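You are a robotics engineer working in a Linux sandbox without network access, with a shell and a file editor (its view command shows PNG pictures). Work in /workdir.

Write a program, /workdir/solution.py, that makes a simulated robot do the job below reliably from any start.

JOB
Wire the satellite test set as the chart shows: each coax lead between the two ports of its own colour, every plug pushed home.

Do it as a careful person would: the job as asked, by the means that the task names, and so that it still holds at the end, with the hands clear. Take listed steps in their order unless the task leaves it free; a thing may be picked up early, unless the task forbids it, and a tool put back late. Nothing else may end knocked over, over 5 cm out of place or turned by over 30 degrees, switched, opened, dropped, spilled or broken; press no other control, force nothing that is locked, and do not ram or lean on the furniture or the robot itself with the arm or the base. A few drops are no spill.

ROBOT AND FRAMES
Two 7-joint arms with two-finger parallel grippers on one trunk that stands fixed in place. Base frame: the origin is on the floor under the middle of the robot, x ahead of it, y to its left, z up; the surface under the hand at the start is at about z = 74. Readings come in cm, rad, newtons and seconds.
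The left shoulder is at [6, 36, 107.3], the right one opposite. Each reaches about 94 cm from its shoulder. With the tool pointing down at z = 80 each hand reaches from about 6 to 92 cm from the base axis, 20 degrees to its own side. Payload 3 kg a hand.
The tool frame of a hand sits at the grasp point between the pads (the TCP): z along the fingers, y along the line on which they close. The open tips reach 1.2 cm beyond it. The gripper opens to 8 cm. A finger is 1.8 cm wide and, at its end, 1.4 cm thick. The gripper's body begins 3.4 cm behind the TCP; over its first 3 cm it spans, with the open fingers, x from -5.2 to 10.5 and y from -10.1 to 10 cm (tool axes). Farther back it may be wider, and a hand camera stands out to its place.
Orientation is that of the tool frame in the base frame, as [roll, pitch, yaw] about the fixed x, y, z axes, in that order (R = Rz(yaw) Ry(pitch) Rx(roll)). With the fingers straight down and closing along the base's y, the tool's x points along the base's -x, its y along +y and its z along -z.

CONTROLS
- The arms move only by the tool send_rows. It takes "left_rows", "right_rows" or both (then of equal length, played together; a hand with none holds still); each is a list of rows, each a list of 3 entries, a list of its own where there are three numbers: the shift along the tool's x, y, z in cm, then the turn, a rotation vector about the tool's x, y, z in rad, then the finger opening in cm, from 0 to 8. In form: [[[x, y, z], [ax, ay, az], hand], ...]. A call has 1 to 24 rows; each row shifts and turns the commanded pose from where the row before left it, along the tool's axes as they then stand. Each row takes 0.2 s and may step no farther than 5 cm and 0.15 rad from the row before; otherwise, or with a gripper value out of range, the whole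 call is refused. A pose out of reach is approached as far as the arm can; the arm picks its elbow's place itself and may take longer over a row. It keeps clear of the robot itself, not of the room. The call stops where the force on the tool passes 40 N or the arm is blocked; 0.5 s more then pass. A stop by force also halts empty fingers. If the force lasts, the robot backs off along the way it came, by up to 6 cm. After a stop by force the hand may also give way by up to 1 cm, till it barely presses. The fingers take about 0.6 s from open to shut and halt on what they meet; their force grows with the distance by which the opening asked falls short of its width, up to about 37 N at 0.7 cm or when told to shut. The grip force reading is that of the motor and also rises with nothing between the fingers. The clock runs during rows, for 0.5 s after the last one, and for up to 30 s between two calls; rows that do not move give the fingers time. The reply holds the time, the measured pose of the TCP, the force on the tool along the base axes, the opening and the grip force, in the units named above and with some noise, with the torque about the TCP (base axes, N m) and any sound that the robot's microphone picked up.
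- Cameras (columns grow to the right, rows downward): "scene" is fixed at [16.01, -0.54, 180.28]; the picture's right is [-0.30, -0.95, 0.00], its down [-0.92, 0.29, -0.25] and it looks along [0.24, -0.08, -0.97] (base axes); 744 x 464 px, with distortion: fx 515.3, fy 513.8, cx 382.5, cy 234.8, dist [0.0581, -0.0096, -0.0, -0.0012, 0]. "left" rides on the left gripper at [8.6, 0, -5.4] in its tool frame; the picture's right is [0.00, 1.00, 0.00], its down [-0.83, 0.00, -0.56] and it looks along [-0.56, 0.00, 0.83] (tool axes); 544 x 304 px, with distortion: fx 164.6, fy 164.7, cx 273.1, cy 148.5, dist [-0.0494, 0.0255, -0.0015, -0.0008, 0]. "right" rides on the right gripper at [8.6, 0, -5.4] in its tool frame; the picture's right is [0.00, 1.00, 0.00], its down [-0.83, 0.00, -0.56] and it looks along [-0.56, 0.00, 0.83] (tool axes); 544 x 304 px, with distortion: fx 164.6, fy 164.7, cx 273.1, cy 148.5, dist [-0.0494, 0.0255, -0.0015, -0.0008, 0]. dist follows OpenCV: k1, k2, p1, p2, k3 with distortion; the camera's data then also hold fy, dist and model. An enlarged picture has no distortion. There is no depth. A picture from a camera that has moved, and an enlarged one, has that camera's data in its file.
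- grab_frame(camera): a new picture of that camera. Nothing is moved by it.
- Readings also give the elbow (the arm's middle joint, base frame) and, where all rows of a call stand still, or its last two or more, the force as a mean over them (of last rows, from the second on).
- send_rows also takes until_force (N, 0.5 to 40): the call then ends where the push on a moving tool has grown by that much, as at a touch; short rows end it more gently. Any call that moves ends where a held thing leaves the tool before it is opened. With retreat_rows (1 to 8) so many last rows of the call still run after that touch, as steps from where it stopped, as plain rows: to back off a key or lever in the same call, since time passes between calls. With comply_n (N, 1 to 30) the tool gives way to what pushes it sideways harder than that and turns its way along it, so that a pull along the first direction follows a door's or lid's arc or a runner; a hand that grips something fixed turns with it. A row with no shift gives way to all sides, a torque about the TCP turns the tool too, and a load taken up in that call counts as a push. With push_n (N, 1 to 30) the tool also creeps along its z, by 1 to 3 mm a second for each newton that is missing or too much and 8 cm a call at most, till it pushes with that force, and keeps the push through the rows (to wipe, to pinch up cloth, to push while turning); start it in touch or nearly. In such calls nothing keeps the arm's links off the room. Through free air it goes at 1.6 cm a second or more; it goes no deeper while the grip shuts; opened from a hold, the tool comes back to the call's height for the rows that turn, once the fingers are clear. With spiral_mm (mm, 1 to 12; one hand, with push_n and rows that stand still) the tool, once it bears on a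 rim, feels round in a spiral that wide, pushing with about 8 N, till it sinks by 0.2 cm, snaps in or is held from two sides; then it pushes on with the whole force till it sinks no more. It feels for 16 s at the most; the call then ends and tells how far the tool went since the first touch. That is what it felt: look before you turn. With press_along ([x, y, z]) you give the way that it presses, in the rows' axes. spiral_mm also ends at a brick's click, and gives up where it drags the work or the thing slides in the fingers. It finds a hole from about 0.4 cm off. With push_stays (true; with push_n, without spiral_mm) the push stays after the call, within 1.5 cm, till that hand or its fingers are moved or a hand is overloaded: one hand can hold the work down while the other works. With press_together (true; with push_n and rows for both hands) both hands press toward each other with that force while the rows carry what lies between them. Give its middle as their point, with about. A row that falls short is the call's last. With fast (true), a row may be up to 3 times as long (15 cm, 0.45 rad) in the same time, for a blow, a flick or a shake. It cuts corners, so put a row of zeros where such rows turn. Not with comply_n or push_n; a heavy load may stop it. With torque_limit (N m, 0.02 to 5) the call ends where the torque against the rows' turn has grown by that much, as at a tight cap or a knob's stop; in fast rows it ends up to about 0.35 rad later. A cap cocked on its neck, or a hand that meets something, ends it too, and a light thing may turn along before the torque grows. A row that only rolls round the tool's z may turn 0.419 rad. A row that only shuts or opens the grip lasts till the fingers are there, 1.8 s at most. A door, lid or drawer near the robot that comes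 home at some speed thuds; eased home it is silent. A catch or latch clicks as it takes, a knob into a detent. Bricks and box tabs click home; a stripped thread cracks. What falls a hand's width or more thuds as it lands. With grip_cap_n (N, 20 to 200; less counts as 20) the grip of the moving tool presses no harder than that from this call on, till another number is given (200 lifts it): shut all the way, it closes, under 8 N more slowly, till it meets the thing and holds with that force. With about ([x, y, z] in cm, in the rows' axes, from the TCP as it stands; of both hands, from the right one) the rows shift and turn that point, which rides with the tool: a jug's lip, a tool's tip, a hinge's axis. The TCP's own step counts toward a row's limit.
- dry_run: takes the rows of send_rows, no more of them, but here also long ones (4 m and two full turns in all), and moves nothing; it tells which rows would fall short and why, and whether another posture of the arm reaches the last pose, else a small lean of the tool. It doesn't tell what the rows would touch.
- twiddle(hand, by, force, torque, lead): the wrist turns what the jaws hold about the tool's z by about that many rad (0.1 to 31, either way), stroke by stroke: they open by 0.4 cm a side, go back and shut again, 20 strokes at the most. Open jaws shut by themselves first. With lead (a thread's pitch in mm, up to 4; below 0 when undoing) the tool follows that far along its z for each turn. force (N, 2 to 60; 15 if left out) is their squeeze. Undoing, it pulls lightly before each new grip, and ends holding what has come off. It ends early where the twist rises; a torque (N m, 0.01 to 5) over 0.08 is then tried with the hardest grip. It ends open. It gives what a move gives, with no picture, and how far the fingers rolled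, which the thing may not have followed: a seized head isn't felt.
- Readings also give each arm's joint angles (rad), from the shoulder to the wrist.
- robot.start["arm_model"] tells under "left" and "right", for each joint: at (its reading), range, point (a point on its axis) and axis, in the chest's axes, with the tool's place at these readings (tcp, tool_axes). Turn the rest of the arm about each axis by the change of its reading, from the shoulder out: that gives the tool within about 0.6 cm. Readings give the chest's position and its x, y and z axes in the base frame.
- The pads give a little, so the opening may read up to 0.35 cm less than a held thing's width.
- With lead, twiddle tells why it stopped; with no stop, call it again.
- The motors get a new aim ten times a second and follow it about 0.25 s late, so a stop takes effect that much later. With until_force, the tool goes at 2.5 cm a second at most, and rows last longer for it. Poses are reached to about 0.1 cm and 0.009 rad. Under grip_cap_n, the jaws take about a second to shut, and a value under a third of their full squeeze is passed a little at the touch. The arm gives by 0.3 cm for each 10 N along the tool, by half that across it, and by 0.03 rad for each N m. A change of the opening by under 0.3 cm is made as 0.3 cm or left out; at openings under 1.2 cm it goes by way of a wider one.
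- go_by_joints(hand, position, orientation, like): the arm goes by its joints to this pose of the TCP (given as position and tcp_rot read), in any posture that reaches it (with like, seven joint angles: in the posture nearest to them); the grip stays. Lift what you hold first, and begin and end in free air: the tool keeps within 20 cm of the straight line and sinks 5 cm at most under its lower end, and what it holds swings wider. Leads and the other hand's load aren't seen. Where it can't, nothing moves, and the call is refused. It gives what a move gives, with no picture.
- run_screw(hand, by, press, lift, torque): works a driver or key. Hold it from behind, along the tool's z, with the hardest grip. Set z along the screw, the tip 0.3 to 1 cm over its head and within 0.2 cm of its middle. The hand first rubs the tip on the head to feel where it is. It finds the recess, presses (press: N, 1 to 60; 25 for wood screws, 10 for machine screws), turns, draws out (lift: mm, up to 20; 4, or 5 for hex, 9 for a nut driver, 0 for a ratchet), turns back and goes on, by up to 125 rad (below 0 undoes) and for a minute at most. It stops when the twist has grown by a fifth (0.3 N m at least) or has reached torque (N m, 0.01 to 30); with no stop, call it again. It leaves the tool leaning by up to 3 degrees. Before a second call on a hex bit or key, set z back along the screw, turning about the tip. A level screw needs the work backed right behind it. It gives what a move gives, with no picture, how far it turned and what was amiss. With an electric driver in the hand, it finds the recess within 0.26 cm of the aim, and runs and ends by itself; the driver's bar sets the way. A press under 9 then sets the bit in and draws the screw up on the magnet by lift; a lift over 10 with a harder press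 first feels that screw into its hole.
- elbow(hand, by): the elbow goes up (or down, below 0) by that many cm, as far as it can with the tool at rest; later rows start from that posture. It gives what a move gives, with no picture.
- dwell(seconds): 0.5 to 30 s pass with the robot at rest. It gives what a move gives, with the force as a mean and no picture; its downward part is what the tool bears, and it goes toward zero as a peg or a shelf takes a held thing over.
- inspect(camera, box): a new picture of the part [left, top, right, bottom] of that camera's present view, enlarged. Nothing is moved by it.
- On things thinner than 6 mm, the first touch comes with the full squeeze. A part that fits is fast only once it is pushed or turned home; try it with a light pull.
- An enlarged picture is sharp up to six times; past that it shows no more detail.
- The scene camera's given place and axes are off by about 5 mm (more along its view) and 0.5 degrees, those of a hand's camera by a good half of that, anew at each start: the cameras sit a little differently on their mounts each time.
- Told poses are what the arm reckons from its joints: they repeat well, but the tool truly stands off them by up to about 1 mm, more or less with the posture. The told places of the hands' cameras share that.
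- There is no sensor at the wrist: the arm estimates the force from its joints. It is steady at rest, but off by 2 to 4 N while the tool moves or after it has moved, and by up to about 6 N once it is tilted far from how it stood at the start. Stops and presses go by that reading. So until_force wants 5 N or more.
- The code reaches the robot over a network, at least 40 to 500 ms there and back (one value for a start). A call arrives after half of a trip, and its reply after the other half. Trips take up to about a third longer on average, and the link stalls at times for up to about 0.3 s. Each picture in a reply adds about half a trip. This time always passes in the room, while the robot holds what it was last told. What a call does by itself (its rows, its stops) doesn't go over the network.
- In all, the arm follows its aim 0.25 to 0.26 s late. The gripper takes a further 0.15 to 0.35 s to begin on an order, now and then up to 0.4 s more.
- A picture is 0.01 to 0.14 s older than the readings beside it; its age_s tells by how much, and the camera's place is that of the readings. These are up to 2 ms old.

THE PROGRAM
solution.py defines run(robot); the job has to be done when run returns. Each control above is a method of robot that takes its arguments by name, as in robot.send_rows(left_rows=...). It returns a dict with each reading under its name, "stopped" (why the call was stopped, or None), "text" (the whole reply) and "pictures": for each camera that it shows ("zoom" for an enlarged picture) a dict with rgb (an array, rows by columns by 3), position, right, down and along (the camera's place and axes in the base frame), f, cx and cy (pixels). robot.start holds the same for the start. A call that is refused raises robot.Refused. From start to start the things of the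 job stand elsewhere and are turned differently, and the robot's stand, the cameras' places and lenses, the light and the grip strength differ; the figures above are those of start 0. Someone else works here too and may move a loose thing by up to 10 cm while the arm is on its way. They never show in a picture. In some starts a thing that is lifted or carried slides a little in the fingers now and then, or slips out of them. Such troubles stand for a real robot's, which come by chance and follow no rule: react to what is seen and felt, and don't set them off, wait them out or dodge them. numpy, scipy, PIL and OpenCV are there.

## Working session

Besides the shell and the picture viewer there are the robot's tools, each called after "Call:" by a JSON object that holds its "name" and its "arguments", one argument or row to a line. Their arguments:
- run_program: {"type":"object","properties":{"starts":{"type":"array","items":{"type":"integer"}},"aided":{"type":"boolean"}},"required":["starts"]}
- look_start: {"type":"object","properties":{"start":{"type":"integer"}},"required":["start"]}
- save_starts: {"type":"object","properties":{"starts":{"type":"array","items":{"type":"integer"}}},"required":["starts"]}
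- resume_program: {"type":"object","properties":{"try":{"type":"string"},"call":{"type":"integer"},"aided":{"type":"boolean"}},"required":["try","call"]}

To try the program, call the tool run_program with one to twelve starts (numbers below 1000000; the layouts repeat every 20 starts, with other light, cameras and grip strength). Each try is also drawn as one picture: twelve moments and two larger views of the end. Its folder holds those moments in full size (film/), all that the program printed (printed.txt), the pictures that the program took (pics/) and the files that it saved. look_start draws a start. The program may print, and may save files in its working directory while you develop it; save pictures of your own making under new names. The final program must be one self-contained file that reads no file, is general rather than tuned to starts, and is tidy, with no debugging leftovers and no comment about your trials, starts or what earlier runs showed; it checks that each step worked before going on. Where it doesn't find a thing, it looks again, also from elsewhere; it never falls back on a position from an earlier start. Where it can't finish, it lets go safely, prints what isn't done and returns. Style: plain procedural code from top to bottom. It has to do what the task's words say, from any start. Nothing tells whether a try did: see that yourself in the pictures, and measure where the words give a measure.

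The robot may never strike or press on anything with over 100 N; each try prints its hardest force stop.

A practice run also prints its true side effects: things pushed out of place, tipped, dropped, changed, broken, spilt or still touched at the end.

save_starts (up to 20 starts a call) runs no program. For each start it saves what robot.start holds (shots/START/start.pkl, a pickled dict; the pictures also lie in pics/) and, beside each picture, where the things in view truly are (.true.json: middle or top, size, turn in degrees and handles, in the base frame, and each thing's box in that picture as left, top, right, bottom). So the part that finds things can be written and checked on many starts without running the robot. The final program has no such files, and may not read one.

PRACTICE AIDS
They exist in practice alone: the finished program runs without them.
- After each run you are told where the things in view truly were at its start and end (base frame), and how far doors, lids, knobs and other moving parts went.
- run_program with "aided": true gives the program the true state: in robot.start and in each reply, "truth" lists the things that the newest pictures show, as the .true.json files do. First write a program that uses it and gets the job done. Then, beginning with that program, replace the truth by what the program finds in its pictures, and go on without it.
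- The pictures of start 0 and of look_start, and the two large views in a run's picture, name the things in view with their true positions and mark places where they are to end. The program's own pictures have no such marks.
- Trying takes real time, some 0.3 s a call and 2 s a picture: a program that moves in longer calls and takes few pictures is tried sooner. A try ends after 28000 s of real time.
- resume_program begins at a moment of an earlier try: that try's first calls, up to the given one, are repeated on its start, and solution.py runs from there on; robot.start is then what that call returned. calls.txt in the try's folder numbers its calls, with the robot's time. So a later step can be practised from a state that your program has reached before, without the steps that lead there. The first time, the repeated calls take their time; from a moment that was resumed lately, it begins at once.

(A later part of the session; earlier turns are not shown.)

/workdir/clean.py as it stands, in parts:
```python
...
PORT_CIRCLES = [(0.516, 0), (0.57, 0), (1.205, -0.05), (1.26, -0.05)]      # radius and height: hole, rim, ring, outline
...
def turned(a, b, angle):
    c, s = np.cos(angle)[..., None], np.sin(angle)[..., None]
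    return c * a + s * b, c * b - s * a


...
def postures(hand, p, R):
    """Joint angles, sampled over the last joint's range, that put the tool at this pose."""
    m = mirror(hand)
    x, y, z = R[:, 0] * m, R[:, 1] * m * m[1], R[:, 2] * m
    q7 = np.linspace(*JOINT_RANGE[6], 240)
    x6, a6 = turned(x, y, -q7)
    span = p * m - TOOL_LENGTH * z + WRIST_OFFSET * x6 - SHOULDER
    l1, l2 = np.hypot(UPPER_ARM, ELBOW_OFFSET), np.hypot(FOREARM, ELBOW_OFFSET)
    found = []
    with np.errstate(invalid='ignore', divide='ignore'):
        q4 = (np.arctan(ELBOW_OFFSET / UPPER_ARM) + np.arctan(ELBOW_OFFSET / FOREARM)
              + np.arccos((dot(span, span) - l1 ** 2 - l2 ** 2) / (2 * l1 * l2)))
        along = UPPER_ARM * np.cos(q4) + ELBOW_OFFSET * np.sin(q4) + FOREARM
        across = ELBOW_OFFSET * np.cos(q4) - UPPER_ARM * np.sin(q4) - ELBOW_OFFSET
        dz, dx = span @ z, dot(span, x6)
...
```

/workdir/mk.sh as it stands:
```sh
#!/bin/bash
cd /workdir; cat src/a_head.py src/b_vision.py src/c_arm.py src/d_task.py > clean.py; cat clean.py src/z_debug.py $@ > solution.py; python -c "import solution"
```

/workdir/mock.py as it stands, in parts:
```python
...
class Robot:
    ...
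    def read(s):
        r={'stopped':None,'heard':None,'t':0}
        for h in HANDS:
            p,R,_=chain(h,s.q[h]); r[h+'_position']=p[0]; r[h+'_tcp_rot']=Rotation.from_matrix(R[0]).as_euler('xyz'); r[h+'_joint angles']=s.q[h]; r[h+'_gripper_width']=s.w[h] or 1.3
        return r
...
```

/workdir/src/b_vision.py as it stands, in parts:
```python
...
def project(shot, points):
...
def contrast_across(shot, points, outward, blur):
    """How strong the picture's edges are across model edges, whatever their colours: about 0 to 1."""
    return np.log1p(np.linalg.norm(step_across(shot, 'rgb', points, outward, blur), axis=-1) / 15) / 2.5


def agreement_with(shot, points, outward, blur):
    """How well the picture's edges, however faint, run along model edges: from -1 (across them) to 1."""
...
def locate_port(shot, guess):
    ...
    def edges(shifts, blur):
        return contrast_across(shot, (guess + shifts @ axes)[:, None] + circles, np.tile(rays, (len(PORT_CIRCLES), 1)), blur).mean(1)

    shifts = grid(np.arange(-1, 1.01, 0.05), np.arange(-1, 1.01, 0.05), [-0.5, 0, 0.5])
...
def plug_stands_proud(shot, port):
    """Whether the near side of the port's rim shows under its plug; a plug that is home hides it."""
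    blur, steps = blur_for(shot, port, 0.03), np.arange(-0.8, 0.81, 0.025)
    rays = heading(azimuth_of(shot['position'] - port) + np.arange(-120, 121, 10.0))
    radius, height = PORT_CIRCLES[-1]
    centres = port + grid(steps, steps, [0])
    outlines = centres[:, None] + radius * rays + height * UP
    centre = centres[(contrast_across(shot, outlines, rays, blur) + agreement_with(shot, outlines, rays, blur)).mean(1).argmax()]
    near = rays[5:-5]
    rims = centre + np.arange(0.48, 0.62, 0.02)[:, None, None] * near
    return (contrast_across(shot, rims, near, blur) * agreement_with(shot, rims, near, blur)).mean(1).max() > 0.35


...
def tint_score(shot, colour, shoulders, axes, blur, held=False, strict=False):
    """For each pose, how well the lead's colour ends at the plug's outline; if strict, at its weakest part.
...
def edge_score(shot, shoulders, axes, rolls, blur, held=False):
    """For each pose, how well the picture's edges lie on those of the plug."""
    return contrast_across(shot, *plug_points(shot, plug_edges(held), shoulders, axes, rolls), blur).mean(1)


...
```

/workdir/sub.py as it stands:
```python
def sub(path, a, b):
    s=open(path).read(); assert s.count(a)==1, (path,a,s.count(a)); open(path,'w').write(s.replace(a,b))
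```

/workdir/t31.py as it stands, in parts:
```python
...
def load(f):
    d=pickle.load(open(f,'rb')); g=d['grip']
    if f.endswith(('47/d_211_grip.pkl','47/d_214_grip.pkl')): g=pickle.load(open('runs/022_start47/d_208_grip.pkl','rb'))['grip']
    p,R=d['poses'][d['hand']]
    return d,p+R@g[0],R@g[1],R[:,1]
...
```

```bash
cd /workdir; sed -n 300,620p src/d_task.py
```

```text
def find_hanging_plug(robot, hand, spot, lean, q):
    """Looks for the hanging plug from one place after another; returns its middle and the lean that showed it."""
    for radius, turn, above in ((5, 0, -3), (7, 0, -3), (9, 15, -5), (9, -15, 4)):
        p, R = viewpoint(spot, lean + turn, 11, above)
        if np.linalg.norm(p - pose(hand)[0]) > 1:
            travel(robot, hand, p, R, q)
        wait(robot, 5)
        middle, _, quality = hanging_plug(look_closely(robot, hand, spot, radius + 2.5), spot, radius)
        if quality > 0.5 and np.linalg.norm(middle - spot) < radius + 2:
            return middle, lean + turn
    raise Setback('the hanging plug was not seen')


def triangulate_hanging_plug(robot, hand, middle, lean):
    """The middle and axis of the hanging plug, from a look from above and one from below that agree."""
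    for tolerance in (0.12, 0.12, 0.2, 0.3, 0.4):
        sightings = []
        for above in (3.0, -2.5):
            reach(robot, hand, *viewpoint(middle, lean, 5, above))
            check_grips()
            shot = look_closely(robot, hand, middle, 5.0)
            seen, axis, quality = hanging_plug(shot, middle, 2.5)
            if quality > 0.45:
                middle = seen
                sightings.append((seen, axis, unit(seen - shot['position'])))
        if len(sightings) == 2:
            seen, axes, rays = map(np.array, zip(*sightings))
            weights = np.eye(3) - 0.995 * rays[:, :, None] * rays[:, None]
            middle = np.linalg.solve(weights.sum(0), np.einsum('nij,nj->i', weights, seen))
            if np.linalg.norm(np.cross(seen - middle, rays), axis=1).max() < tolerance:
                return middle, unit(axes.sum(0))
    raise Setback('the hanging plug did not come to rest')


def kink_turned_aside(holder, spot, lean, off):
    """The holding hand's lean and posture that turn a kinked plug aside; it now points off degrees beside the other hand."""
    leans = lean + np.array([-100, 100]) - ((off + 180) % 360 - 180)
    plans = [(lean, *best_posture(holder, *hang_pose(spot, lean), joints(holder), joints(OTHER[holder]))) for lean in leans]
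    return min(plans, key=lambda plan: plan[2])[:2]


def take_hanging_plug(robot, holder, plans):
    """Lifts the lead till it hangs free, and takes its lower plug with the other hand."""
    taker = OTHER[holder]
    spot, ways = plan_hang(holder, plans)
    move(robot, taker, width=6)
    for _ in range(3):
        lift_to_hang(robot, holder, spot, *ways[holder])
        middle, lean = find_hanging_plug(robot, taker, spot + BODY / 2 * UP, *ways[taker])
        middle, axis = triangulate_hanging_plug(robot, taker, middle, lean)
        if axis @ heading(lean) < 0.2:
            break
        reach(robot, taker, *viewpoint(middle, lean, 12, -3))
        ways[holder] = kink_turned_aside(holder, spot, ways[holder][0], azimuth_of(axis) - lean)
    else:
        raise Setback('the hanging plug points at the hand that is to take it')
    R = turn_onto(-UP, axis) @ leaning(lean, TAKE_TILT)
    reach(robot, taker, middle + BODY / 2 * axis - R @ TAKE_GRIP[0], R, 4, step=1.0)
    move(robot, taker, width=0)
    if not holds_plug(taker):
        raise Setback('the fingers missed the hanging plug')
    state['grip'][taker] = TAKE_GRIP
    if axis[2] > -0.93:
        travel(robot, taker, *over_port(spot, TAKE_GRIP, ways[taker][0], 7), ways[taker][1])


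def carry_to_ports(robot, ports, plans):
    """Carries the lead in both hands to over its ports, so that the right hand can go down to its port."""
    places = {'right': ports['right'], 'left': ports['right'] + 16 * unit((ports['left'] - ports['right']) * [1, 1, 0])}
    move_hands(robot, {hand: over_port(places[hand], TAKE_GRIP, plans[hand][0], 21) for hand in HANDS}, step=3.0)
    check_grips()


def measure_grip(robot, hand, colour, slack):
    """Fits the held plug in the hand's own picture; returns its shoulder and axis in tool axes."""
    if not holds_plug(hand) or not grip_is_good(state['grip'][hand], 0.4):
        raise BadGrip(hand)
    p, R = pose(hand)
    shoulder, axis = p + R @ state['grip'][hand][0], R @ state['grip'][hand][1]
    shot = look_closely(robot, hand, shoulder - 1.35 * axis, 2.9)
    shoulder, axis, quality = fit_held_plug(shot, colour, shoulder, axis, R[:, 1])
    grip = (shoulder - p) @ R, axis @ R
    if quality < 0.25 or not grip_is_good(grip, slack):
        raise BadGrip(hand)
    state['grip'][hand] = grip
    return grip


def shoulder_of(hand):
    p, R = pose(hand)
    return p + R @ state['grip'][hand][0]


def push_home(robot, hand, port, lean):
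    """Lowers the plug onto the port and pushes; tells how that went: 'home', 'missed' or 'stuck'."""
    grip = state['grip'][hand]
    move(robot, hand, *over_port(port, grip, lean, BARREL + 0.4))
    check_grips()
    reply = move(robot, hand, *over_port(port, grip, lean, -1.2), step=0.2, until_force=PUSH)
    if 'snap' in str(reply.get('heard')):
        return 'home'
    return 'missed' if shoulder_of(hand)[2] - port[2] > BARREL - 0.3 else 'stuck'


def measure_port(robot, hand, port, lean, q):
    """Holds the plug over its port and finds the port's middle; looks from other heights if a lead is in the way."""
    for height in HOVER + np.array([0, 2.5, -2, 5]):
        travel(robot, hand, *over_port(port, state['grip'][hand], lean, height), q)
        check_grips()
        found, quality = locate_port(look_closely(robot, hand, port, 2.0), port)
        if quality > 0.2:
            return found
    raise Setback('its port is hidden')


def insert(robot, hand, colour, port):
    """Measures the plug and its port, and pushes the plug home."""
    for misses in ([(0, 0), (0.18, 0), (-0.18, 0)], [(0, 0), (0, 0.15), (0, -0.15)], [(0, 0), (0.36, 0), (-0.36, 0)]):
        lean, q, cost = plan_insertion(hand, port, state['grip'][hand], joints(hand))
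        if cost > 20:
            raise BadGrip(hand)
        found = measure_port(robot, hand, port, lean, q)
        before = state['grip'][hand]
        if abs(grip_angle(measure_grip(robot, hand, colour, 0.3)) - grip_angle(before)) > 6:
            continue
        for ahead, aside in misses:
            result = push_home(robot, hand, found + (AIM_AHEAD + ahead) * heading(lean) + aside * heading(lean + 90), lean)
            if result != 'missed':
                break
        if result == 'home':
            state['home'][colour, hand] = np.r_[shoulder_of(hand)[:2], found[2]]
            return
        move(robot, hand, pose(hand)[0] + 4 * UP)
        check_grips()
    raise BadGrip(hand)


def let_go(robot, hand):
    """Opens the fingers and takes the hand up, then back."""
    move(robot, hand, width=max(2.4, opening(hand)))
    state['grip'][hand] = None
    p, R = pose(hand)
    move(robot, hand, p - 0.5 * R[:, 2] + 2.5 * UP, step=1.0)
    move(robot, hand, p - 6 * R[:, 2] + np.clip(100 - p[2], 2.5, 12) * UP)


def grip_standing_plug(robot, hand, colour, height):
    """Shuts the fingers on a plug that stands in its port with its shoulder this high."""
    port = state['home'].pop((colour, hand))
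    lean, q, _ = plan_insertion(hand, port, PICK_GRIP)
    p, R = over_port(port, PICK_GRIP, lean, height)
    state['home'][colour, hand] = port
    travel(robot, hand, p - 6 * R[:, 2] + 8 * UP, R, q)
    reach(robot, hand, p - 2.5 * R[:, 2] + 2.5 * UP, R, 2.5)
    reach(robot, hand, p + 2 * UP, R, step=1.0)
    move(robot, hand, p, R, step=0.5, until_force=10)
    move(robot, hand, width=0)
    if not holds_plug(hand):
        raise Setback('the fingers missed the plug in its port')


def push_again(robot, hand, colour):
    """Pushes a plug home that has come part of the way out."""
    state['proud'].remove((colour, hand))
    grip_standing_plug(robot, hand, colour, BARREL / 2)
    move(robot, hand, pose(hand)[0] - 1.8 * UP, step=0.2, until_force=PUSH)
    let_go(robot, hand)
    park(robot, hand)


def unplug(robot, hand, colour):
    """Takes a plug out of its port again, so that the lead's other end can be lifted by it."""
    grip_standing_plug(robot, hand, colour, 0)
    del state['home'][colour, hand]
    state['grip'][hand] = PICK_GRIP
    move(robot, hand, pose(hand)[0] + 3 * UP, step=0.4)
    move(robot, hand, pose(hand)[0] + 11 * UP)
    check_grips()


def carry_on(robot, colour, ports):
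    """Wires one lead, from whatever state it is in."""
    grips, home = state['grip'], [hand for hand in HANDS if (colour, hand) in state['home']]
    if len(home) == 1 and not any(grips.values()):
        unplug(robot, home.pop(), colour)
    if not home:
        plans = {hand: plan_insertion(hand, ports[hand], TAKE_GRIP) for hand in HANDS}
        if not any(grips.values()):
            pick(robot, colour)
        if not all(grips.values()):
            take_hanging_plug(robot, 'left' if grips['left'] else 'right', plans)
        carry_to_ports(robot, ports, plans)
        for hand in HANDS:
            measure_grip(robot, hand, colour, 0)
    for hand in ('right', 'left'):
        if grips[hand]:
            insert(robot, hand, colour, ports[hand])
            let_go(robot, hand)
            park(robot, hand)
        elif (colour, hand) in state['proud']:
            push_again(robot, hand, colour)


def regroup(robot, release):
    """After a setback: the hand named by release lets go of its plug, and the empty hands go out of the way."""
    empty = [hand for hand in HANDS if not holds_lead(hand)]
    if release and release not in empty:
        if not empty:
            move_hands(robot, {hand: (pose(hand)[0] + (118 - pose(hand)[0][2]) * UP, pose(hand)[1]) for hand in HANDS})
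        empty.append(release)
    for hand in empty:
        state['grip'][hand] = None
        if np.linalg.norm(pose(hand)[0] - park_place(hand)) > 1.5:
            let_go(robot, hand)
    for hand in empty:
        park(robot, hand)


def lay_down(robot, hand):
    """Lets go of the lead that this hand alone holds; if its other end is free, it is first laid out on the table."""
    outward = 90.0 * SIDE[hand]
    if tether(hand) is None:
        lift_to_hang(robot, hand, on_board(0, SIDE[hand] * 25, HANG_HEIGHT - HANG_DROP), EASY_LEAN[hand], None)
        travel(robot, hand, on_board(0, SIDE[hand] * 28, TABLE + HANG_DROP - 2), leaning(outward, 0))
        travel(robot, hand, on_board(0, SIDE[hand] * 46, TABLE + 12), leaning(outward, PICK_TILT))
    place = pose(hand)[0]
    drop = min(place[2] - TABLE, clearance(place)) - 3
    move(robot, hand, place - max(drop, 0) * UP, step=1.0, until_force=8)
    let_go(robot, hand)
    park(robot, hand)


def empty_hands(robot):
    """Puts down whatever is held and parks both hands."""
    try:
        regroup(robot, 'left' if all(map(holds_lead, HANDS)) else None)
        for hand in filter(holds_lead, HANDS):
            lay_down(robot, hand)
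    except Setback:
        for hand in filter(holds_lead, HANDS):
            let_go(robot, hand)


def wire(robot, colour, ports):
    """Wires one lead, starting afresh if a setback repeats; returns None, or why it could not be done."""
    state['lead'], troubles = colour, []
    for _ in range(6):
        try:
            if len(troubles) > 1 and str(troubles[-1]) == str(troubles[-2]) and not troubles[-1].hand:
                empty_hands(robot)
            elif troubles:
                regroup(robot, troubles[-1].hand)
            return carry_on(robot, colour, ports)
        except Setback as setback:
            troubles.append(setback)
    empty_hands(robot)
    return troubles[-1]


def check_ports(robot):
    """Looks at each port that has been given its plug; strikes out those that stand open and notes proud plugs."""
    state['proud'] = set()
    for (colour, hand), port in list(state['home'].items()):
        shot = look_closely(robot, hand, port, 3.0)
        if port_stands_open(shot, port):
            del state['home'][colour, hand]
        elif plug_stands_proud(shot, port):
            state['proud'].add((colour, hand))


def work(robot, pairs):
    """Wires the leads, with further rounds for those that are left over; prints what is not done."""
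    troubles = {}

    def unwired():
        seated = state['home'].keys() - state['proud']
        return [colour for colour in pairs if any((colour, hand) not in seated for hand in HANDS)]

    for _ in range(3):
        for colour in unwired():
            troubles[colour] = wire(robot, colour, pairs[colour])
        check_ports(robot)
        if not unwired():
            break
    for colour in unwired():
        print(f"The {colour} lead is not wired: {troubles.get(colour) or 'a plug came out again'}.")


def run(robot):
    state.clear()
    state.update({'readings': dict(robot.start), 'offset': {}, 'mount': {}, 'home': {}, 'proud': set(), 'failed picks': [],
                  'grip': dict.fromkeys(HANDS), 'width': dict.fromkeys(HANDS, 8.0), 'chance': np.random.default_rng(1),
                  'board': np.array([150.0, 50, 0]), 'chart': np.array([300.0, 0, 0])})
    calibrate(robot)
    try:
        pairs = survey(robot)
    except Setback as setback:
        print(f'No lead is wired: {setback}.')
        return
    work(robot, pairs)
```

```bash
cd /workdir; ls runs | tail -30; ls runs/030_start41 | head -30; python - <<'E'
import json,glob
f=sorted(glob.glob('shots/0/pics/*.true.json')+glob.glob('shots/0/*.true.json'))
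print(f)
d=json.load(open(f[0]))
print(type(d), list(d)[:5] if isinstance(d,dict) else len(d))
t=d if isinstance(d,list) else d.get('things',d)
for x in t: print(str(x)[:230])
E
```

```text
026_start53
026_start54
026_start55
026_start57
026_start58
026_start67
026_start70
027_start43
027_start44
027_start45
027_start46
027_start48
027_start49
028_start41
028_start42
028_start43
028_start44
028_start45
028_start46
028_start47
028_start48
028_start49
028_start50
028_start51
028_start52
029_start51
030_start41
030_start43
030_start45
030_start48
calls.txt
d_021_hang.pkl
d_023_hang.pkl
d_025_hang.pkl
d_029_grip.pkl
d_030_grip.pkl
d_033_port.pkl
d_034_grip.pkl
d_042_port.pkl
d_043_grip.pkl
d_075_hang.pkl
d_077_hang.pkl
d_079_hang.pkl
d_083_grip.pkl
d_084_grip.pkl
d_087_port.pkl
d_088_grip.pkl
d_097_port.pkl
d_098_grip.pkl
d_120_hang.pkl
d_122_hang.pkl
d_124_hang.pkl
d_128_grip.pkl
d_129_grip.pkl
d_131_port.pkl
d_132_grip.pkl
d_140_port.pkl
d_141_grip.pkl
d_162_hang.pkl
d_164_hang.pkl
['shots/0/pics/000_left.true.json', 'shots/0/pics/000_right.true.json', 'shots/0/pics/000_scene.true.json']
<class 'dict'> ['time_s', 'things']
{'name': 'black coax lead', 'centre': [65.3, 26.2, 74.3], 'corners': [[60.5, 18.5, 74.7], [65.1, 17.1, 74.7], [68.9, 32.6, 74.2], [66.3, 33.9, 74.2]], 'top_z': 74.7, 'box': [264, 60, 337, 102]}
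{'name': 'black coax plug', 'centre': [59.9, 16.4, 74.7], 'size': [1.5, 1.5, 4.7], 'yaw': -17.0, 'tilt': 90, 'foot_top_z': [73.7, 75.7], 'box': [247, 51, 271, 63]}
{'name': 'black coax plug', 'centre': [64.5, 15.1, 74.7], 'size': [1.5, 1.5, 4.7], 'yaw': -17.0, 'tilt': 90, 'foot_top_z': [73.7, 75.7], 'box': [242, 75, 264, 86]}
{'name': 'green coax lead', 'centre': [43.4, 28.6, 74.3], 'corners': [[40.2, 20.1, 74.7], [45.0, 19.7, 74.7], [45.6, 35.7, 74.2], [42.3, 36.0, 74.2]], 'top_z': 74.7, 'box': [275, -116, 398, -39]}
{'name': 'green coax plug', 'centre': [40.0, 18.0, 74.7], 'size': [1.5, 1.5, 4.7], 'yaw': -5.0, 'tilt': 90, 'foot_top_z': [73.7, 75.7]}
{'name': 'green coax plug', 'centre': [44.8, 17.6, 74.7], 'size': [1.5, 1.5, 4.7], 'yaw': -5.0, 'tilt': 90, 'foot_top_z': [73.7, 75.7], 'box': [245, -67, 277, -47]}
{'name': 'red coax lead', 'centre': [54.0, 27.5, 74.3], 'corners': [[50.8, 19.0, 74.7], [55.6, 18.5, 74.7], [56.6, 34.3, 74.2], [53.1, 34.7, 74.2]], 'top_z': 74.7, 'box': [269, -4, 358, 42]}
{'name': 'red coax plug', 'centre': [50.6, 16.8, 74.7], 'size': [1.5, 1.5, 4.7], 'yaw': -5.0, 'tilt': 90, 'foot_top_z': [73.7, 75.7], 'box': [244, -10, 272, 3]}
{'name': 'red coax plug', 'centre': [55.4, 16.4, 74.7], 'size': [1.5, 1.5, 4.7], 'yaw': -5.0, 'tilt': 90, 'foot_top_z': [73.7, 75.7], 'box': [245, 25, 269, 35]}
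{'name': 'yellow coax lead', 'centre': [69.0, -45.4, 74.3], 'corners': [[63.5, -38.2, 74.7], [69.9, -52.2, 74.2], [73.2, -51.5, 74.2], [67.9, -36.4, 74.7]], 'top_z': 74.7, 'box': [-71, 65, 25, 118]}
{'name': 'yellow coax plug', 'centre': [62.6, -36.2, 74.7], 'size': [1.5, 1.5, 4.7], 'yaw': 22.0, 'tilt': 90, 'foot_top_z': [73.7, 75.7], 'box': [-19, 57, 12, 74]}
{'name': 'yellow coax plug', 'centre': [67.1, -34.4, 74.7], 'size': [1.5, 1.5, 4.7], 'yaw': 22.0, 'tilt': 90, 'foot_top_z': [73.7, 75.7], 'box': [22, 84, 46, 97]}
{'name': 'white coax lead', 'centre': [45.0, -49.2, 74.3], 'corners': [[41.7, -55.3, 74.2], [45.8, -56.2, 74.2], [48.8, -40.9, 74.7], [44.0, -40.2, 74.7]], 'top_z': 74.7, 'box': [-873, -433, -319, -123]}
{'name': 'white coax plug', 'centre': [44.4, -38.0, 74.7], 'size': [1.5, 1.5, 4.7], 'yaw': -9.0, 'tilt': 90, 'foot_top_z': [73.7, 75.7], 'box': [-598, -325, -323, -185]}
{'name': 'white coax plug', 'centre': [49.1, -38.8, 74.7], 'size': [1.5, 1.5, 4.7], 'yaw': -9.0, 'tilt': 90, 'foot_top_z': [73.7, 75.7], 'box': [-338, -140, -179, -70]}
{'name': 'wiring chart', 'centre': [78.2, -3.4, 87.3], 'size': [42.0, 19.3, 26.5], 'yaw': -87.0, 'tilt': 0, 'foot_top_z': [74.0, 100.5], 'box': [-33, 89, 269, 262]}
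```

```bash
cd /workdir; cp -r src src_v5; python - <<'E'
from sub import sub
sub('src/b_vision.py', "agreement_with(shot, rims, near, blur)).mean(1).max() > 0.35", "agreement_with(shot, rims, near, blur)).mean(1).max() > 0.3")
E
./mk.sh; cp clean.py solution.py; wc solution.py; awk '{ if (length($0)>130) print FILENAME": "FNR": "length($0) }' solution.py
python - <<'E'
import ast,re
src=open('/workdir/solution.py').read()
t=ast.parse(src)
names=[]
for n in t.body:
    if isinstance(n,(ast.FunctionDef,ast.ClassDef)): names.append(n.name)
    elif isinstance(n,ast.Assign):
        for tg in n.targets:
            names+= [x.id for x in ast.walk(tg) if isinstance(x,ast.Name)]
for nm in names:
    if len(re.findall(r'\b'+nm+r'\b',src))<2: print('unused',nm)
for n in t.body:
    if isinstance(n,ast.FunctionDef):
        used={x.id for x in ast.walk(n) if isinstance(x,ast.Name) and isinstance(x.ctx,ast.Load)}
        for a in n.args.args:
            if a.arg not in used: print('unused arg',n.name,a.arg)
        for x in ast.walk(n):
            if isinstance(x,ast.Name) and isinstance(x.ctx,ast.Store) and x.id not in used and x.id!='_': print('unused var',n.name,x.id)
print([l for l in src.splitlines() if re.search(r'open\(|print\(|pickle|truth|start \d',l)])
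E
grep -n "^def \|^class \|^# ---" solution.py | wc -l; sed -n 108,120p solution.py
```

```text
 1385  9131 66351 solution.py
solution.py: 269: 133
solution.py: 360: 132
solution.py: 771: 132
unused var postures a6
['def port_stands_open(shot, port):', '        if port_stands_open(shot, port):', '        print(f"The {colour} lead is not wired: {troubles.get(colour) or \'a plug came out again\'}.")', "        print(f'No lead is wired: {setback}.')"]
125
        elite = steps[np.argsort(-scores[:-1])[:count // 7]]
        mean = mean + elite.mean(0) * spread
        shape = np.linalg.cholesky(0.8 * elite.T @ elite / len(elite) + 0.2 * shape @ shape.T)
    return best, best_score


# ---------------------------------------------------------------- reading pictures

def project(shot, points):
    d = points - shot['position']
    depth = np.maximum(d @ shot['along'], 0.5)
    x, y = d @ shot['right'] / depth, d @ shot['down'] / depth
    if shot.get('dist') is not None:
```

```bash
cd /workdir; python - <<'E'
from sub import sub
sub('src/c_arm.py', "    x6, a6 = turned(x, y, -q7)\n", "    x6, _ = turned(x, y, -q7)\n")
sub('src/b_vision.py', """        return contrast_across(shot, (guess + shifts @ axes)[:, None] + circles, np.tile(rays, (len(PORT_CIRCLES), 1)), blur).mean(1)
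""", """        outward = np.tile(rays, (len(PORT_CIRCLES), 1))
        return contrast_across(shot, (guess + shifts @ axes)[:, None] + circles, outward, blur).mean(1)
""")
sub('src/b_vision.py', """        return contrast_across(shot, (guess + shifts @ axes)[:, None] + circles, outward, blur).mean(1)
""", """        return contrast_across(shot, (guess + shifts @ axes)[:, None] + circles, outward, blur).mean(1)
""") if False else None
E
sed -n '269p;360p;361p;771p;772p' solution.py; ./mk.sh; cp clean.py solution.py; awk '{ if (length($0)>130) print FILENAME": "FNR": "$0 }' solution.py
```

```text
        return contrast_across(shot, (guess + shifts @ axes)[:, None] + circles, np.tile(rays, (len(PORT_CIRCLES), 1)), blur).mean(1)
    return ends + edge_score(shot, shoulders, axes, rolls, blur, True) + 0.4 * tint_score(shot, colour, shoulders, axes, blur, True)

    pixels = project(camera, middle + radius * np.vstack([np.eye(3), -np.eye(3)]) @ [camera[k] for k in ('right', 'down', 'along')])
    size = np.array([width, height]) * np.clip((np.ptp(pixels, axis=0) / [width, height]).max(), 1 / 6, 1)
solution.py: 361:     return ends + edge_score(shot, shoulders, axes, rolls, blur, True) + 0.4 * tint_score(shot, colour, shoulders, axes, blur, True)
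solution.py: 772:     pixels = project(camera, middle + radius * np.vstack([np.eye(3), -np.eye(3)]) @ [camera[k] for k in ('right', 'down', 'along')])
```

```bash
cd /workdir; python - <<'E'
from sub import sub
sub('src/b_vision.py', """    return ends + edge_score(shot, shoulders, axes, rolls, blur, True) + 0.4 * tint_score(shot, colour, shoulders, axes, blur, True)
""", """    tint = tint_score(shot, colour, shoulders, axes, blur, True)
    return ends + edge_score(shot, shoulders, axes, rolls, blur, True) + 0.4 * tint
""")
sub('src/c_arm.py', """    pixels = project(camera, middle + radius * np.vstack([np.eye(3), -np.eye(3)]) @ [camera[k] for k in ('right', 'down', 'along')])
""", """    axes = np.array([camera[key] for key in ('right', 'down', 'along')])
    pixels = project(camera, middle + radius * np.vstack([axes, -axes]))
""")
E
./mk.sh; cp clean.py solution.py; python -c "import solution"; awk '{ if (length($0)>130) print FILENAME": "FNR": "$0 }' solution.py; md5sum solution.py
```

```text
f448956050d06840fb1253d25f920d39  solution.py
```

Call:
{"name": "run_program", "arguments": {
  "starts": [100,101,102,103,104,105,106,107,108,109]
}}

```text
start 100: the program ran to its end; ended at 472 s after 244 calls; force stops 0; side effects: none; picture: runs/031_start100/film.png
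truly, at the start (base frame, cm): black coax lead middle [65.3, 26.2, 74.3]; black coax plug middle [59.9, 16.5, 74.7], turned -17.0 degrees; black coax plug middle [64.5, 15.1, 74.7], turned -17.0 degrees; green coax lead middle [43.3, 28.6, 74.3]; green coax plug middle [40.0, 18.0, 74.7], turned -5.0 degrees; green coax plug middle [44.8, 17.6, 74.7], turned -5.0 degrees; red coax lead middle [53.9, 27.5, 74.3]; red coax plug middle [50.6, 16.8, 74.7], turned -5.0 degrees; red coax plug middle [55.4, 16.4, 74.7], turned -5.0 degrees; yellow coax lead middle [69.0, -45.3, 74.3]; yellow coax plug middle [62.7, -36.2, 74.7], turned 22.0 degrees; yellow coax plug middle [67.1, -34.4, 74.7], turned 22.0 degrees; white coax lead middle [45.0, -49.1, 74.3]; white coax plug middle [44.4, -38.0, 74.7], turned -9.0 degrees; white coax plug middle [49.1, -38.8, 74.7], turned -9.0 degrees; wiring chart middle [78.2, -3.3, 87.3], turned -87.0 degrees
truly, at the end (base frame, cm): black coax lead middle [65.5, -7.8, 83.6]; black coax plug middle [60.4, 1.3, 81.5], turned 128.0 degrees; black coax plug middle [59.7, -15.7, 79.1], turned -72.0 degrees; green coax lead middle [55.0, -11.8, 85.9]; green coax plug middle [59.7, -22.9, 79.1], turned -18.0 degrees; green coax plug middle [56.8, 1.3, 81.5], turned 122.0 degrees; red coax lead middle [51.9, -7.8, 82.1]; red coax plug middle [59.7, -12.1, 79.1], turned -47.0 degrees; red coax plug middle [53.2, 1.3, 81.5], turned 128.0 degrees; yellow coax lead middle [52.2, -9.9, 81.8]; yellow coax plug middle [49.6, 1.3, 81.5], turned -117.0 degrees; yellow coax plug middle [59.7, -19.3, 79.1], turned 77.0 degrees; white coax lead middle [50.8, -16.7, 88.2]; white coax plug middle [43.9, -11.5, 79.5], turned -128.0 degrees; white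 coax plug middle [55.7, -22.9, 79.1], turned 80.0 degrees

start 101: the program ran to its end; ended at 491 s after 233 calls; force stops 0; side effects: none; picture: runs/031_start101/film.png
truly, at the start (base frame, cm): black coax lead middle [60.8, 48.7, 74.3]; black coax plug middle [60.9, 37.6, 74.7], turned 13.0 degrees; black coax plug middle [65.6, 38.6, 74.7], turned 13.0 degrees; green coax lead middle [37.8, 49.1, 74.3]; green coax plug middle [38.0, 38.0, 74.7], turned 13.0 degrees; green coax plug middle [42.6, 39.1, 74.7], turned 13.0 degrees; red coax lead middle [50.9, 50.6, 74.3]; red coax plug middle [48.4, 39.7, 74.7], turned -1.0 degrees; red coax plug middle [53.2, 39.7, 74.7], turned -1.0 degrees; yellow coax lead middle [64.9, -25.8, 74.3]; yellow coax plug middle [57.6, -17.4, 74.7], turned 28.0 degrees; yellow coax plug middle [61.9, -15.1, 74.7], turned 28.0 degrees; white coax lead middle [40.5, -24.7, 74.3]; white coax plug middle [42.6, -13.8, 74.7], turned -23.0 degrees; white coax plug middle [47.0, -15.7, 74.7], turned -23.0 degrees; wiring chart middle [84.3, 0.1, 87.3], turned -87.0 degrees
truly, at the end (base frame, cm): black coax lead middle [64.6, 13.0, 81.7]; black coax plug middle [60.4, 21.3, 81.5], turned 128.0 degrees; black coax plug middle [59.7, 4.3, 79.1], turned -23.0 degrees; green coax lead middle [55.5, 8.3, 86.4]; green coax plug middle [59.7, -2.9, 79.1], turned -3.0 degrees; green coax plug middle [56.8, 21.3, 81.5], turned 126.0 degrees; red coax lead middle [51.9, 12.1, 82.1]; red coax plug middle [59.7, 7.9, 79.1], turned -31.0 degrees; red coax plug middle [53.2, 21.3, 81.5], turned 128.0 degrees; yellow coax lead middle [52.1, 10.0, 81.8]; yellow coax plug middle [49.6, 21.3, 81.5], turned -111.0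 degrees; yellow coax plug middle [59.7, 0.7, 79.1], turned 81.0 degrees; white coax lead middle [51.9, 4.6, 87.9]; white coax plug middle [43.9, 8.5, 79.5], turned -132.0 degrees; white coax plug middle [55.7, -2.9, 79.1], turned 84.0 degrees

start 102: the program ran to its end; ended at 459 s after 240 calls; force stops 0; side effects: none; picture: runs/031_start102/film.png
truly, at the start (base frame, cm): black coax lead middle [57.7, 46.7, 74.5]; black coax plug middle [57.8, 35.6, 74.7], turned 10.0 degrees; black coax plug middle [62.4, 36.6, 74.7], turned 14.0 degrees; green coax lead middle [34.9, 49.3, 74.3]; green coax plug middle [34.2, 38.1, 74.7], turned 9.0 degrees; green coax plug middle [38.9, 38.8, 74.7], turned 9.0 degrees; red coax lead middle [53.2, 45.6, 74.3]; red coax plug middle [45.9, 37.2, 74.7], turned -27.0 degrees; red coax plug middle [50.1, 34.8, 74.7], turned -28.0 degrees; yellow coax lead middle [57.1, -30.1, 74.3]; yellow coax plug middle [52.2, -20.1, 74.7], turned 13.0 degrees; yellow coax plug middle [56.9, -19.0, 74.7], turned 13.0 degrees; white coax lead middle [44.0, -27.1, 74.3]; white coax plug middle [42.5, -16.1, 74.7], turned -5.0 degrees; white coax plug middle [47.3, -16.4, 74.7], turned -5.0 degrees; wiring chart middle [74.7, 6.8, 87.3], turned -96.0 degrees
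truly, at the end (base frame, cm): black coax lead middle [59.7, 11.6, 87.7]; black coax plug middle [55.4, 21.3, 81.5], turned -143.0 degrees; black coax plug middle [54.7, 4.3, 79.1], turned -105.0 degrees; green coax lead middle [50.1, 8.2, 86.1]; green coax plug middle [54.7, -2.9, 79.1], turned -5.0 degrees; green coax plug middle [51.8, 21.3, 81.5], turned 123.0 degrees; red coax lead middle [47.1, 11.9, 82.2]; red coax plug middle [54.7, 7.9, 79.1], turned -13.0 degrees; red coax plug middle [48.2, 21.3, 81.5], turned 138.0 degrees; yellow coax lead middle [47.0, 10.1, 81.8]; yellow coax plug middle [44.6, 21.3, 81.5], turned -114.0 degrees; yellow coax plug middle [54.7, 0.7, 79.1], turned 82.0 degrees; white coax lead middle [42.1, -0.5, 84.6]; white coax plug middle [38.9, 8.4, 79.5], turned -106.0 degrees; white coax plug middle [50.7, -2.9, 79.1], turned 82.0 degrees

start 103: the program ran to its end; ended at 449 s after 226 calls; force stops 0; side effects: none; picture: runs/031_start103/film.png
truly, at the start (base frame, cm): black coax lead middle [69.3, 38.4, 74.3]; black coax plug middle [64.1, 28.5, 74.7], turned -15.0 degrees; black coax plug middle [68.8, 27.3, 74.7], turned -15.0 degrees; green coax lead middle [38.6, 35.2, 74.3]; green coax plug middle [38.9, 24.0, 74.7], turned 14.0 degrees; green coax plug middle [43.5, 25.2, 74.7], turned 14.0 degrees; red coax lead middle [51.9, 40.2, 74.3]; red coax plug middle [53.6, 29.1, 74.7], turned 21.0 degrees; red coax plug middle [58.0, 30.9, 74.7], turned 21.0 degrees; yellow coax lead middle [71.0, -35.6, 74.3]; yellow coax plug middle [67.9, -24.9, 74.7], turned 4.0 degrees; yellow coax plug middle [72.7, -24.6, 74.7], turned 4.0 degrees; white coax lead middle [53.3, -37.9, 74.3];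 white coax plug middle [52.9, -26.8, 74.7], turned -10.0 degrees; white coax plug middle [57.6, -27.6, 74.7], turned -10.0 degrees; wiring chart middle [89.4, -11.9, 87.3], turned -96.0 degrees
truly, at the end (base frame, cm): black coax lead middle [60.1, 2.6, 83.0]; black coax plug middle [64.7, -5.7, 79.1], turned -55.0 degrees; black coax plug middle [65.4, 11.3, 81.5], turned 128.0 degrees; green coax lead middle [59.5, -1.6, 84.6]; green coax plug middle [64.7, -12.9, 79.1], turned -53.0 degrees; green coax plug middle [61.8, 11.4, 81.5], turned 128.0 degrees; red coax lead middle [66.3, 6.7, 82.3]; red coax plug middle [58.2, 11.3, 81.5], turned 127.0 degrees; red coax plug middle [64.7, -2.1, 79.1], turned -59.0 degrees; yellow coax lead middle [63.9, 2.8, 83.7]; yellow coax plug middle [64.7, -9.3, 79.1], turned 82.0 degrees; yellow coax plug middle [54.6, 11.3, 81.5], turned -90.0 degrees; white coax lead middle [52.1, -10.3, 84.3]; white coax plug middle [48.9, -1.5, 79.5], turned -123.0 degrees; white coax plug middle [60.7, -12.8, 79.1], turned 87.0 degrees

start 104: the program ran to its end; ended at 515 s after 228 calls; force stops 0; side effects: none; picture: runs/031_start104/film.png
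truly, at the start (base frame, cm): black coax lead middle [68.1, 27.5, 74.3]; black coax plug middle [68.1, 16.3, 74.7], turned 12.0 degrees; black coax plug middle [72.8, 17.3, 74.7], turned 12.0 degrees; green coax lead middle [42.3, 27.3, 74.3]; green coax plug middle [43.6, 16.3, 74.7], turned 20.0 degrees; green coax plug middle [48.2, 17.9, 74.7], turned 20.0 degrees; red coax lead middle [59.6, 30.9, 74.3]; red coax plug middle [54.7, 20.8, 74.7], turned -13.0 degrees; red coax plug middle [59.4, 19.7, 74.7], turned -13.0 degrees; yellow coax lead middle [64.3, -48.8, 74.3]; yellow coax plug middle [61.3, -38.1, 74.7], turned 3.0 degrees; yellow coax plug middle [66.1, -37.8, 74.7], turned 3.0 degrees; white coax lead middle [56.8, -48.2, 74.3]; white coax plug middle [50.4, -39.1, 74.7], turned 23.0 degrees; white coax plug middle [54.8, -37.2, 74.7], turned 23.0 degrees; wiring chart middle [85.6, -21.8, 87.3], turned -101.0 degrees
truly, at the end (base frame, cm): black coax lead middle [68.8, -6.5, 80.9]; black coax plug middle [65.4, 1.3, 81.5], turned 128.0 degrees; black coax plug middle [64.7, -15.7, 79.1], turned 22.0 degrees; green coax lead middle [60.0, -11.1, 82.3]; green coax plug middle [64.7, -22.9, 79.1], turned -23.0 degrees; green coax plug middle [61.8, 1.3, 81.5], turned 128.0 degrees; red coax lead middle [65.8, -3.2, 81.7]; red coax plug middle [58.2, 1.3, 81.5], turned 128.0 degrees; red coax plug middle [64.7, -12.1, 79.1], turned 2.0 degrees; yellow coax lead middle [63.6, -7.2, 82.9]; yellow coax plug middle [64.7, -19.3, 79.1], turned 70.0 degrees; yellow coax plug middle [54.6, 1.3, 81.5], turned -89.0 degrees; white coax lead middle [58.4, -13.8, 81.5]; white coax plug middle [60.7, -22.9, 79.1], turned 77.0 degrees; white coax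 plug middle [48.9, -11.5, 79.5], turned -85.0 degrees; wiring chart middle [85.6, -21.8, 87.3], turned -101.0 degrees

start 105: the program ran to its end; ended at 438 s after 227 calls; force stops 0; side effects: none; picture: runs/031_start105/film.png
truly, at the start (base frame, cm): black coax lead middle [70.5, 39.4, 74.3]; black coax plug middle [66.1, 29.1, 74.7], turned -10.0 degrees; black coax plug middle [70.9, 28.2, 74.7], turned -10.0 degrees; green coax lead middle [44.5, 43.3, 74.3]; green coax plug middle [43.4, 32.2, 74.7], turned 7.0 degrees; green coax plug middle [48.1, 32.7, 74.7], turned 7.0 degrees; red coax lead middle [62.0, 40.3, 74.3]; red coax plug middle [55.8, 31.0, 74.7], turned -22.0 degrees; red coax plug middle [60.2, 29.3, 74.7], turned -22.0 degrees; yellow coax lead middle [63.8, -33.5, 74.3]; yellow coax plug middle [67.4, -22.9, 74.7], turned -31.0 degrees; yellow coax plug middle [71.5, -25.4, 74.7], turned -31.0 degrees; white coax lead middle [49.7, -31.3, 74.3]; white coax plug middle [49.1, -20.2, 74.7], turned -10.0 degrees; white coax plug middle [53.9, -21.0, 74.7], turned -10.0 degrees
truly, at the end (base frame, cm): black coax lead middle [70.1, 7.7, 81.5]; black coax plug middle [65.4, 16.3, 81.5], turned 129.0 degrees; black coax plug middle [64.7, -0.7, 79.1], turned -74.0 degrees; green coax lead middle [60.1, 3.3, 86.0]; green coax plug middle [64.7, -7.8, 79.1], turned -11.0 degrees; green coax plug middle [61.8, 16.3, 81.5], turned 127.0 degrees; red coax lead middle [56.9, 6.9, 82.9]; red coax plug middle [64.7, 2.9, 79.1], turned -35.0 degrees; red coax plug middle [58.2, 16.3, 81.5], turned 133.0 degrees; yellow coax lead middle [63.6, 7.7, 83.4]; yellow coax plug middle [64.7, -4.3, 79.1], turned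 78.0 degrees; yellow coax plug middle [54.6, 16.3, 81.5], turned -90.0 degrees; white coax lead middle [52.3, -5.5, 83.8]; white coax plug middle [48.9, 3.4, 79.5], turned -111.0 degrees; white coax plug middle [60.7, -7.9, 79.1], turned 82.0 degrees

start 106: the program ran to its end; ended at 464 s after 250 calls; force stops 0; side effects: none; picture: runs/031_start106/film.png
truly, at the start (base frame, cm): black coax lead middle [64.2, 25.1, 74.3]; black coax plug middle [64.3, 13.9, 74.7], turned 13.0 degrees; black coax plug middle [69.0, 15.0, 74.7], turned 13.0 degrees; green coax lead middle [46.1, 30.8, 74.3]; green coax plug middle [43.8, 19.9, 74.7], turned 0.0 degrees; green coax plug middle [48.6, 20.0, 74.7], turned 0.0 degrees; red coax lead middle [55.4, 26.6, 74.3]; red coax plug middle [53.2, 15.6, 74.7], turned 1.0 degrees; red coax plug middle [58.0, 15.7, 74.7], turned 1.0 degrees; yellow coax lead middle [61.5, -50.7, 74.3]; yellow coax plug middle [58.4, -40.0, 74.7], turned 3.0 degrees; yellow coax plug middle [63.2, -39.8, 74.7], turned 3.0 degrees; white coax lead middle [47.7, -47.8, 74.3]; white coax plug middle [46.6, -36.7, 74.7], turned -7.0 degrees; white coax plug middle [51.4, -37.3, 74.7], turned -7.0 degrees; wiring chart middle [87.1, -4.5, 87.3], turned -105.0 degrees
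truly, at the end (base frame, cm): black coax lead middle [60.1, -7.2, 82.2]; black coax plug middle [64.7, -15.7, 79.1], turned -48.0 degrees; black coax plug middle [65.4, 1.3, 81.5], turned 128.0 degrees; green coax lead middle [59.8, -11.7, 85.3]; green coax plug middle [64.7, -22.8, 79.1], turned -43.0 degrees; green coax plug middle [61.8, 1.3, 81.5], turned 128.0 degrees; red coax lead middle [66.9, -3.4, 84.1]; red coax plug middle [58.3, 1.3, 81.5], turned 133.0 degrees; red coax plug middle [64.7, -12.1, 79.1], turned -56.0 degrees; yellow coax lead middle [57.1, -10.2, 83.0]; yellow coax plug middle [54.6, 1.3, 81.5], turned -117.0 degrees; yellow coax plug middle [64.7, -19.3, 79.1], turned 82.0 degrees; white coax lead middle [52.6, -20.3, 84.8]; white coax plug middle [48.9, -11.6, 79.5], turned -118.0 degrees; white coax plug middle [60.7, -22.9, 79.1], turned 78.0 degrees

start 107: the program ran to its end; ended at 475 s after 232 calls; force stops 0; side effects: none; picture: runs/031_start107/film.png
truly, at the start (base frame, cm): black coax lead middle [67.0, 35.1, 74.3]; black coax plug middle [62.5, 24.9, 74.7], turned -11.0 degrees; black coax plug middle [67.2, 23.9, 74.7], turned -11.0 degrees; green coax lead middle [42.7, 34.0, 74.3]; green coax plug middle [36.9, 24.1, 74.7], turned -26.0 degrees; green coax plug middle [41.0, 23.4, 74.7], turned -18.0 degrees; red coax lead middle [49.6, 29.8, 74.3]; red coax plug middle [47.9, 18.8, 74.7], turned 3.0 degrees; red coax plug middle [52.7, 19.1, 74.7], turned 4.0 degrees; yellow coax lead middle [57.0, -43.8, 74.3]; yellow coax plug middle [61.0, -33.4, 74.7], turned -34.0 degrees; yellow coax plug middle [65.0, -36.1, 74.7], turned -34.0 degrees; white coax lead middle [37.0,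 -42.4, 74.3]; white coax plug middle [38.9, -31.5, 74.7], turned -22.0 degrees; white coax plug middle [43.3, -33.3, 74.7], turned -22.0 degrees; wiring chart middle [79.6, -6.4, 87.3], turned -96.0 degrees
truly, at the end (base frame, cm): black coax lead middle [65.2, -2.3, 81.6]; black coax plug middle [60.4, 6.3, 81.5], turned 128.0 degrees; black coax plug middle [59.7, -10.7, 79.1], turned -71.0 degrees; green coax lead middle [62.1, -5.5, 83.2]; green coax plug middle [56.8, 6.3, 81.5], turned 122.0 degrees; green coax plug middle [59.7, -17.9, 79.1], turned -53.0 degrees; red coax lead middle [51.8, -2.8, 82.7]; red coax plug middle [59.7, -7.1, 79.1], turned -46.0 degrees; red coax plug middle [53.2, 6.3, 81.5], turned 133.0 degrees; yellow coax lead middle [58.5, -2.3, 83.4]; yellow coax plug middle [59.7, -14.3, 79.1], turned 83.0 degrees; yellow coax plug middle [49.6, 6.3, 81.5], turned -95.0 degrees; white coax lead middle [52.4, -9.9, 87.6]; white coax plug middle [43.9, -6.5, 79.5], turned -131.0 degrees; white coax plug middle [55.7, -17.9, 79.1], turned 85.0 degrees

start 108: the program ran to its end; ended at 498 s after 250 calls; force stops 0; side effects: none; picture: runs/031_start108/film.png
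truly, at the start (base frame, cm): black coax lead middle [70.7, 41.0, 74.3]; black coax plug middle [66.4, 30.7, 74.7], turned -11.0 degrees; black coax plug middle [71.1, 29.8, 74.7], turned -11.0 degrees; green coax lead middle [34.2, 39.0, 74.3]; green coax plug middle [36.1, 28.0, 74.7], turned 22.0 degrees; green coax plug middle [40.6, 29.8, 74.7], turned 22.0 degrees; red coax lead middle [52.6, 43.0, 74.3]; red coax plug middle [52.5, 31.9, 74.7], turned 12.0 degrees; red coax plug middle [57.2, 32.8, 74.7], turned 12.0 degrees; yellow coax lead middle [59.3, -35.8, 74.3]; yellow coax plug middle [57.7, -24.8, 74.7], turned -4.0 degrees; yellow coax plug middle [62.5, -25.1, 74.7], turned -4.0 degrees; white coax lead middle [43.2, -36.4, 74.3]; white coax plug middle [45.6, -25.5, 74.7], turned -25.0 degrees; white coax plug middle [50.0, -27.6, 74.7], turned -25.0 degrees; wiring chart middle [80.4, -3.9, 87.3], turned -101.0 degrees
truly, at the end (base frame, cm): black coax lead middle [54.7, 7.5, 83.8]; black coax plug middle [59.7, -0.7, 79.1], turned -45.0 degrees; black coax plug middle [60.4, 16.3, 81.5], turned 128.0 degrees; green coax lead middle [54.8, 3.2, 85.4]; green coax plug middle [59.7, -7.9, 79.1], turned -32.0 degrees; green coax plug middle [56.8, 16.3, 81.5], turned 128.0 degrees; red coax lead middle [51.9, 6.9, 82.9]; red coax plug middle [59.7, 2.9, 79.1], turned -27.0 degrees; red coax plug middle [53.2, 16.3, 81.5], turned 138.0 degrees; yellow coax lead middle [52.1, 4.7, 83.3]; yellow coax plug middle [49.6, 16.3, 81.5], turned -102.0 degrees; yellow coax plug middle [59.7, -4.3, 79.1], turned 82.0 degrees; white coax lead middle [47.6, -5.2, 85.4]; white coax plug middle [44.0, 3.4, 79.5], turned -123.0 degrees; white coax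 plug middle [55.7, -7.9, 79.1], turned 82.0 degrees

start 109: the program ran to its end; ended at 517 s after 240 calls; force stops 0; side effects: none; picture: runs/031_start109/film.png
truly, at the start (base frame, cm): black coax lead middle [64.9, 48.8, 74.3]; black coax plug middle [58.7, 39.6, 74.7], turned -21.0 degrees; black coax plug middle [63.2, 37.8, 74.7], turned -21.0 degrees; green coax lead middle [36.4, 49.4, 74.3]; green coax plug middle [36.0, 38.3, 74.7], turned 10.0 degrees; green coax plug middle [40.7, 39.2, 74.7], turned 10.0 degrees; red coax lead middle [53.4, 49.0, 74.3]; red coax plug middle [46.4, 40.3, 74.7], turned -26.0 degrees; red coax plug middle [50.7, 38.1, 74.7], turned -26.0 degrees; yellow coax lead middle [52.6, -24.9, 74.3]; yellow coax plug middle [55.1, -14.1, 74.7], turned -26.0 degrees; yellow coax plug middle [59.5, -16.2, 74.7], turned -26.0 degrees; white coax lead middle [47.5, -31.0, 74.4]; white coax plug middle [42.5, -21.0, 74.7], turned 14.0 degrees; white coax plug middle [47.2, -19.9, 74.7], turned 7.0 degrees; wiring chart middle [78.3, 7.2, 87.3], turned -98.0 degrees
truly, at the end (base frame, cm): black coax lead middle [50.0, 12.4, 83.7]; black coax plug middle [54.7, 4.3, 79.1], turned -28.0 degrees; black coax plug middle [55.4, 21.3, 81.5], turned 121.0 degrees; green coax lead middle [49.9, 8.2, 85.9]; green coax plug middle [54.7, -2.9, 79.1], turned -15.0 degrees; green coax plug middle [51.8, 21.3, 81.5], turned 123.0 degrees; red coax lead middle [56.2, 16.8, 81.8]; red coax plug middle [48.3, 21.3, 81.5], turned 139.0 degrees; red coax plug middle [54.7, 7.9, 79.1], turned -52.0 degrees; yellow coax lead middle [53.5, 12.6, 83.4]; yellow coax plug middle [54.7, 0.7, 79.1], turned 83.0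 degrees; yellow coax plug middle [44.6, 21.3, 81.5], turned -125.0 degrees; white coax lead middle [42.3, -0.3, 83.9]; white coax plug middle [38.9, 8.5, 79.5], turned -110.0 degrees; white coax plug middle [50.7, -2.9, 79.1], turned 82.0 degrees
```

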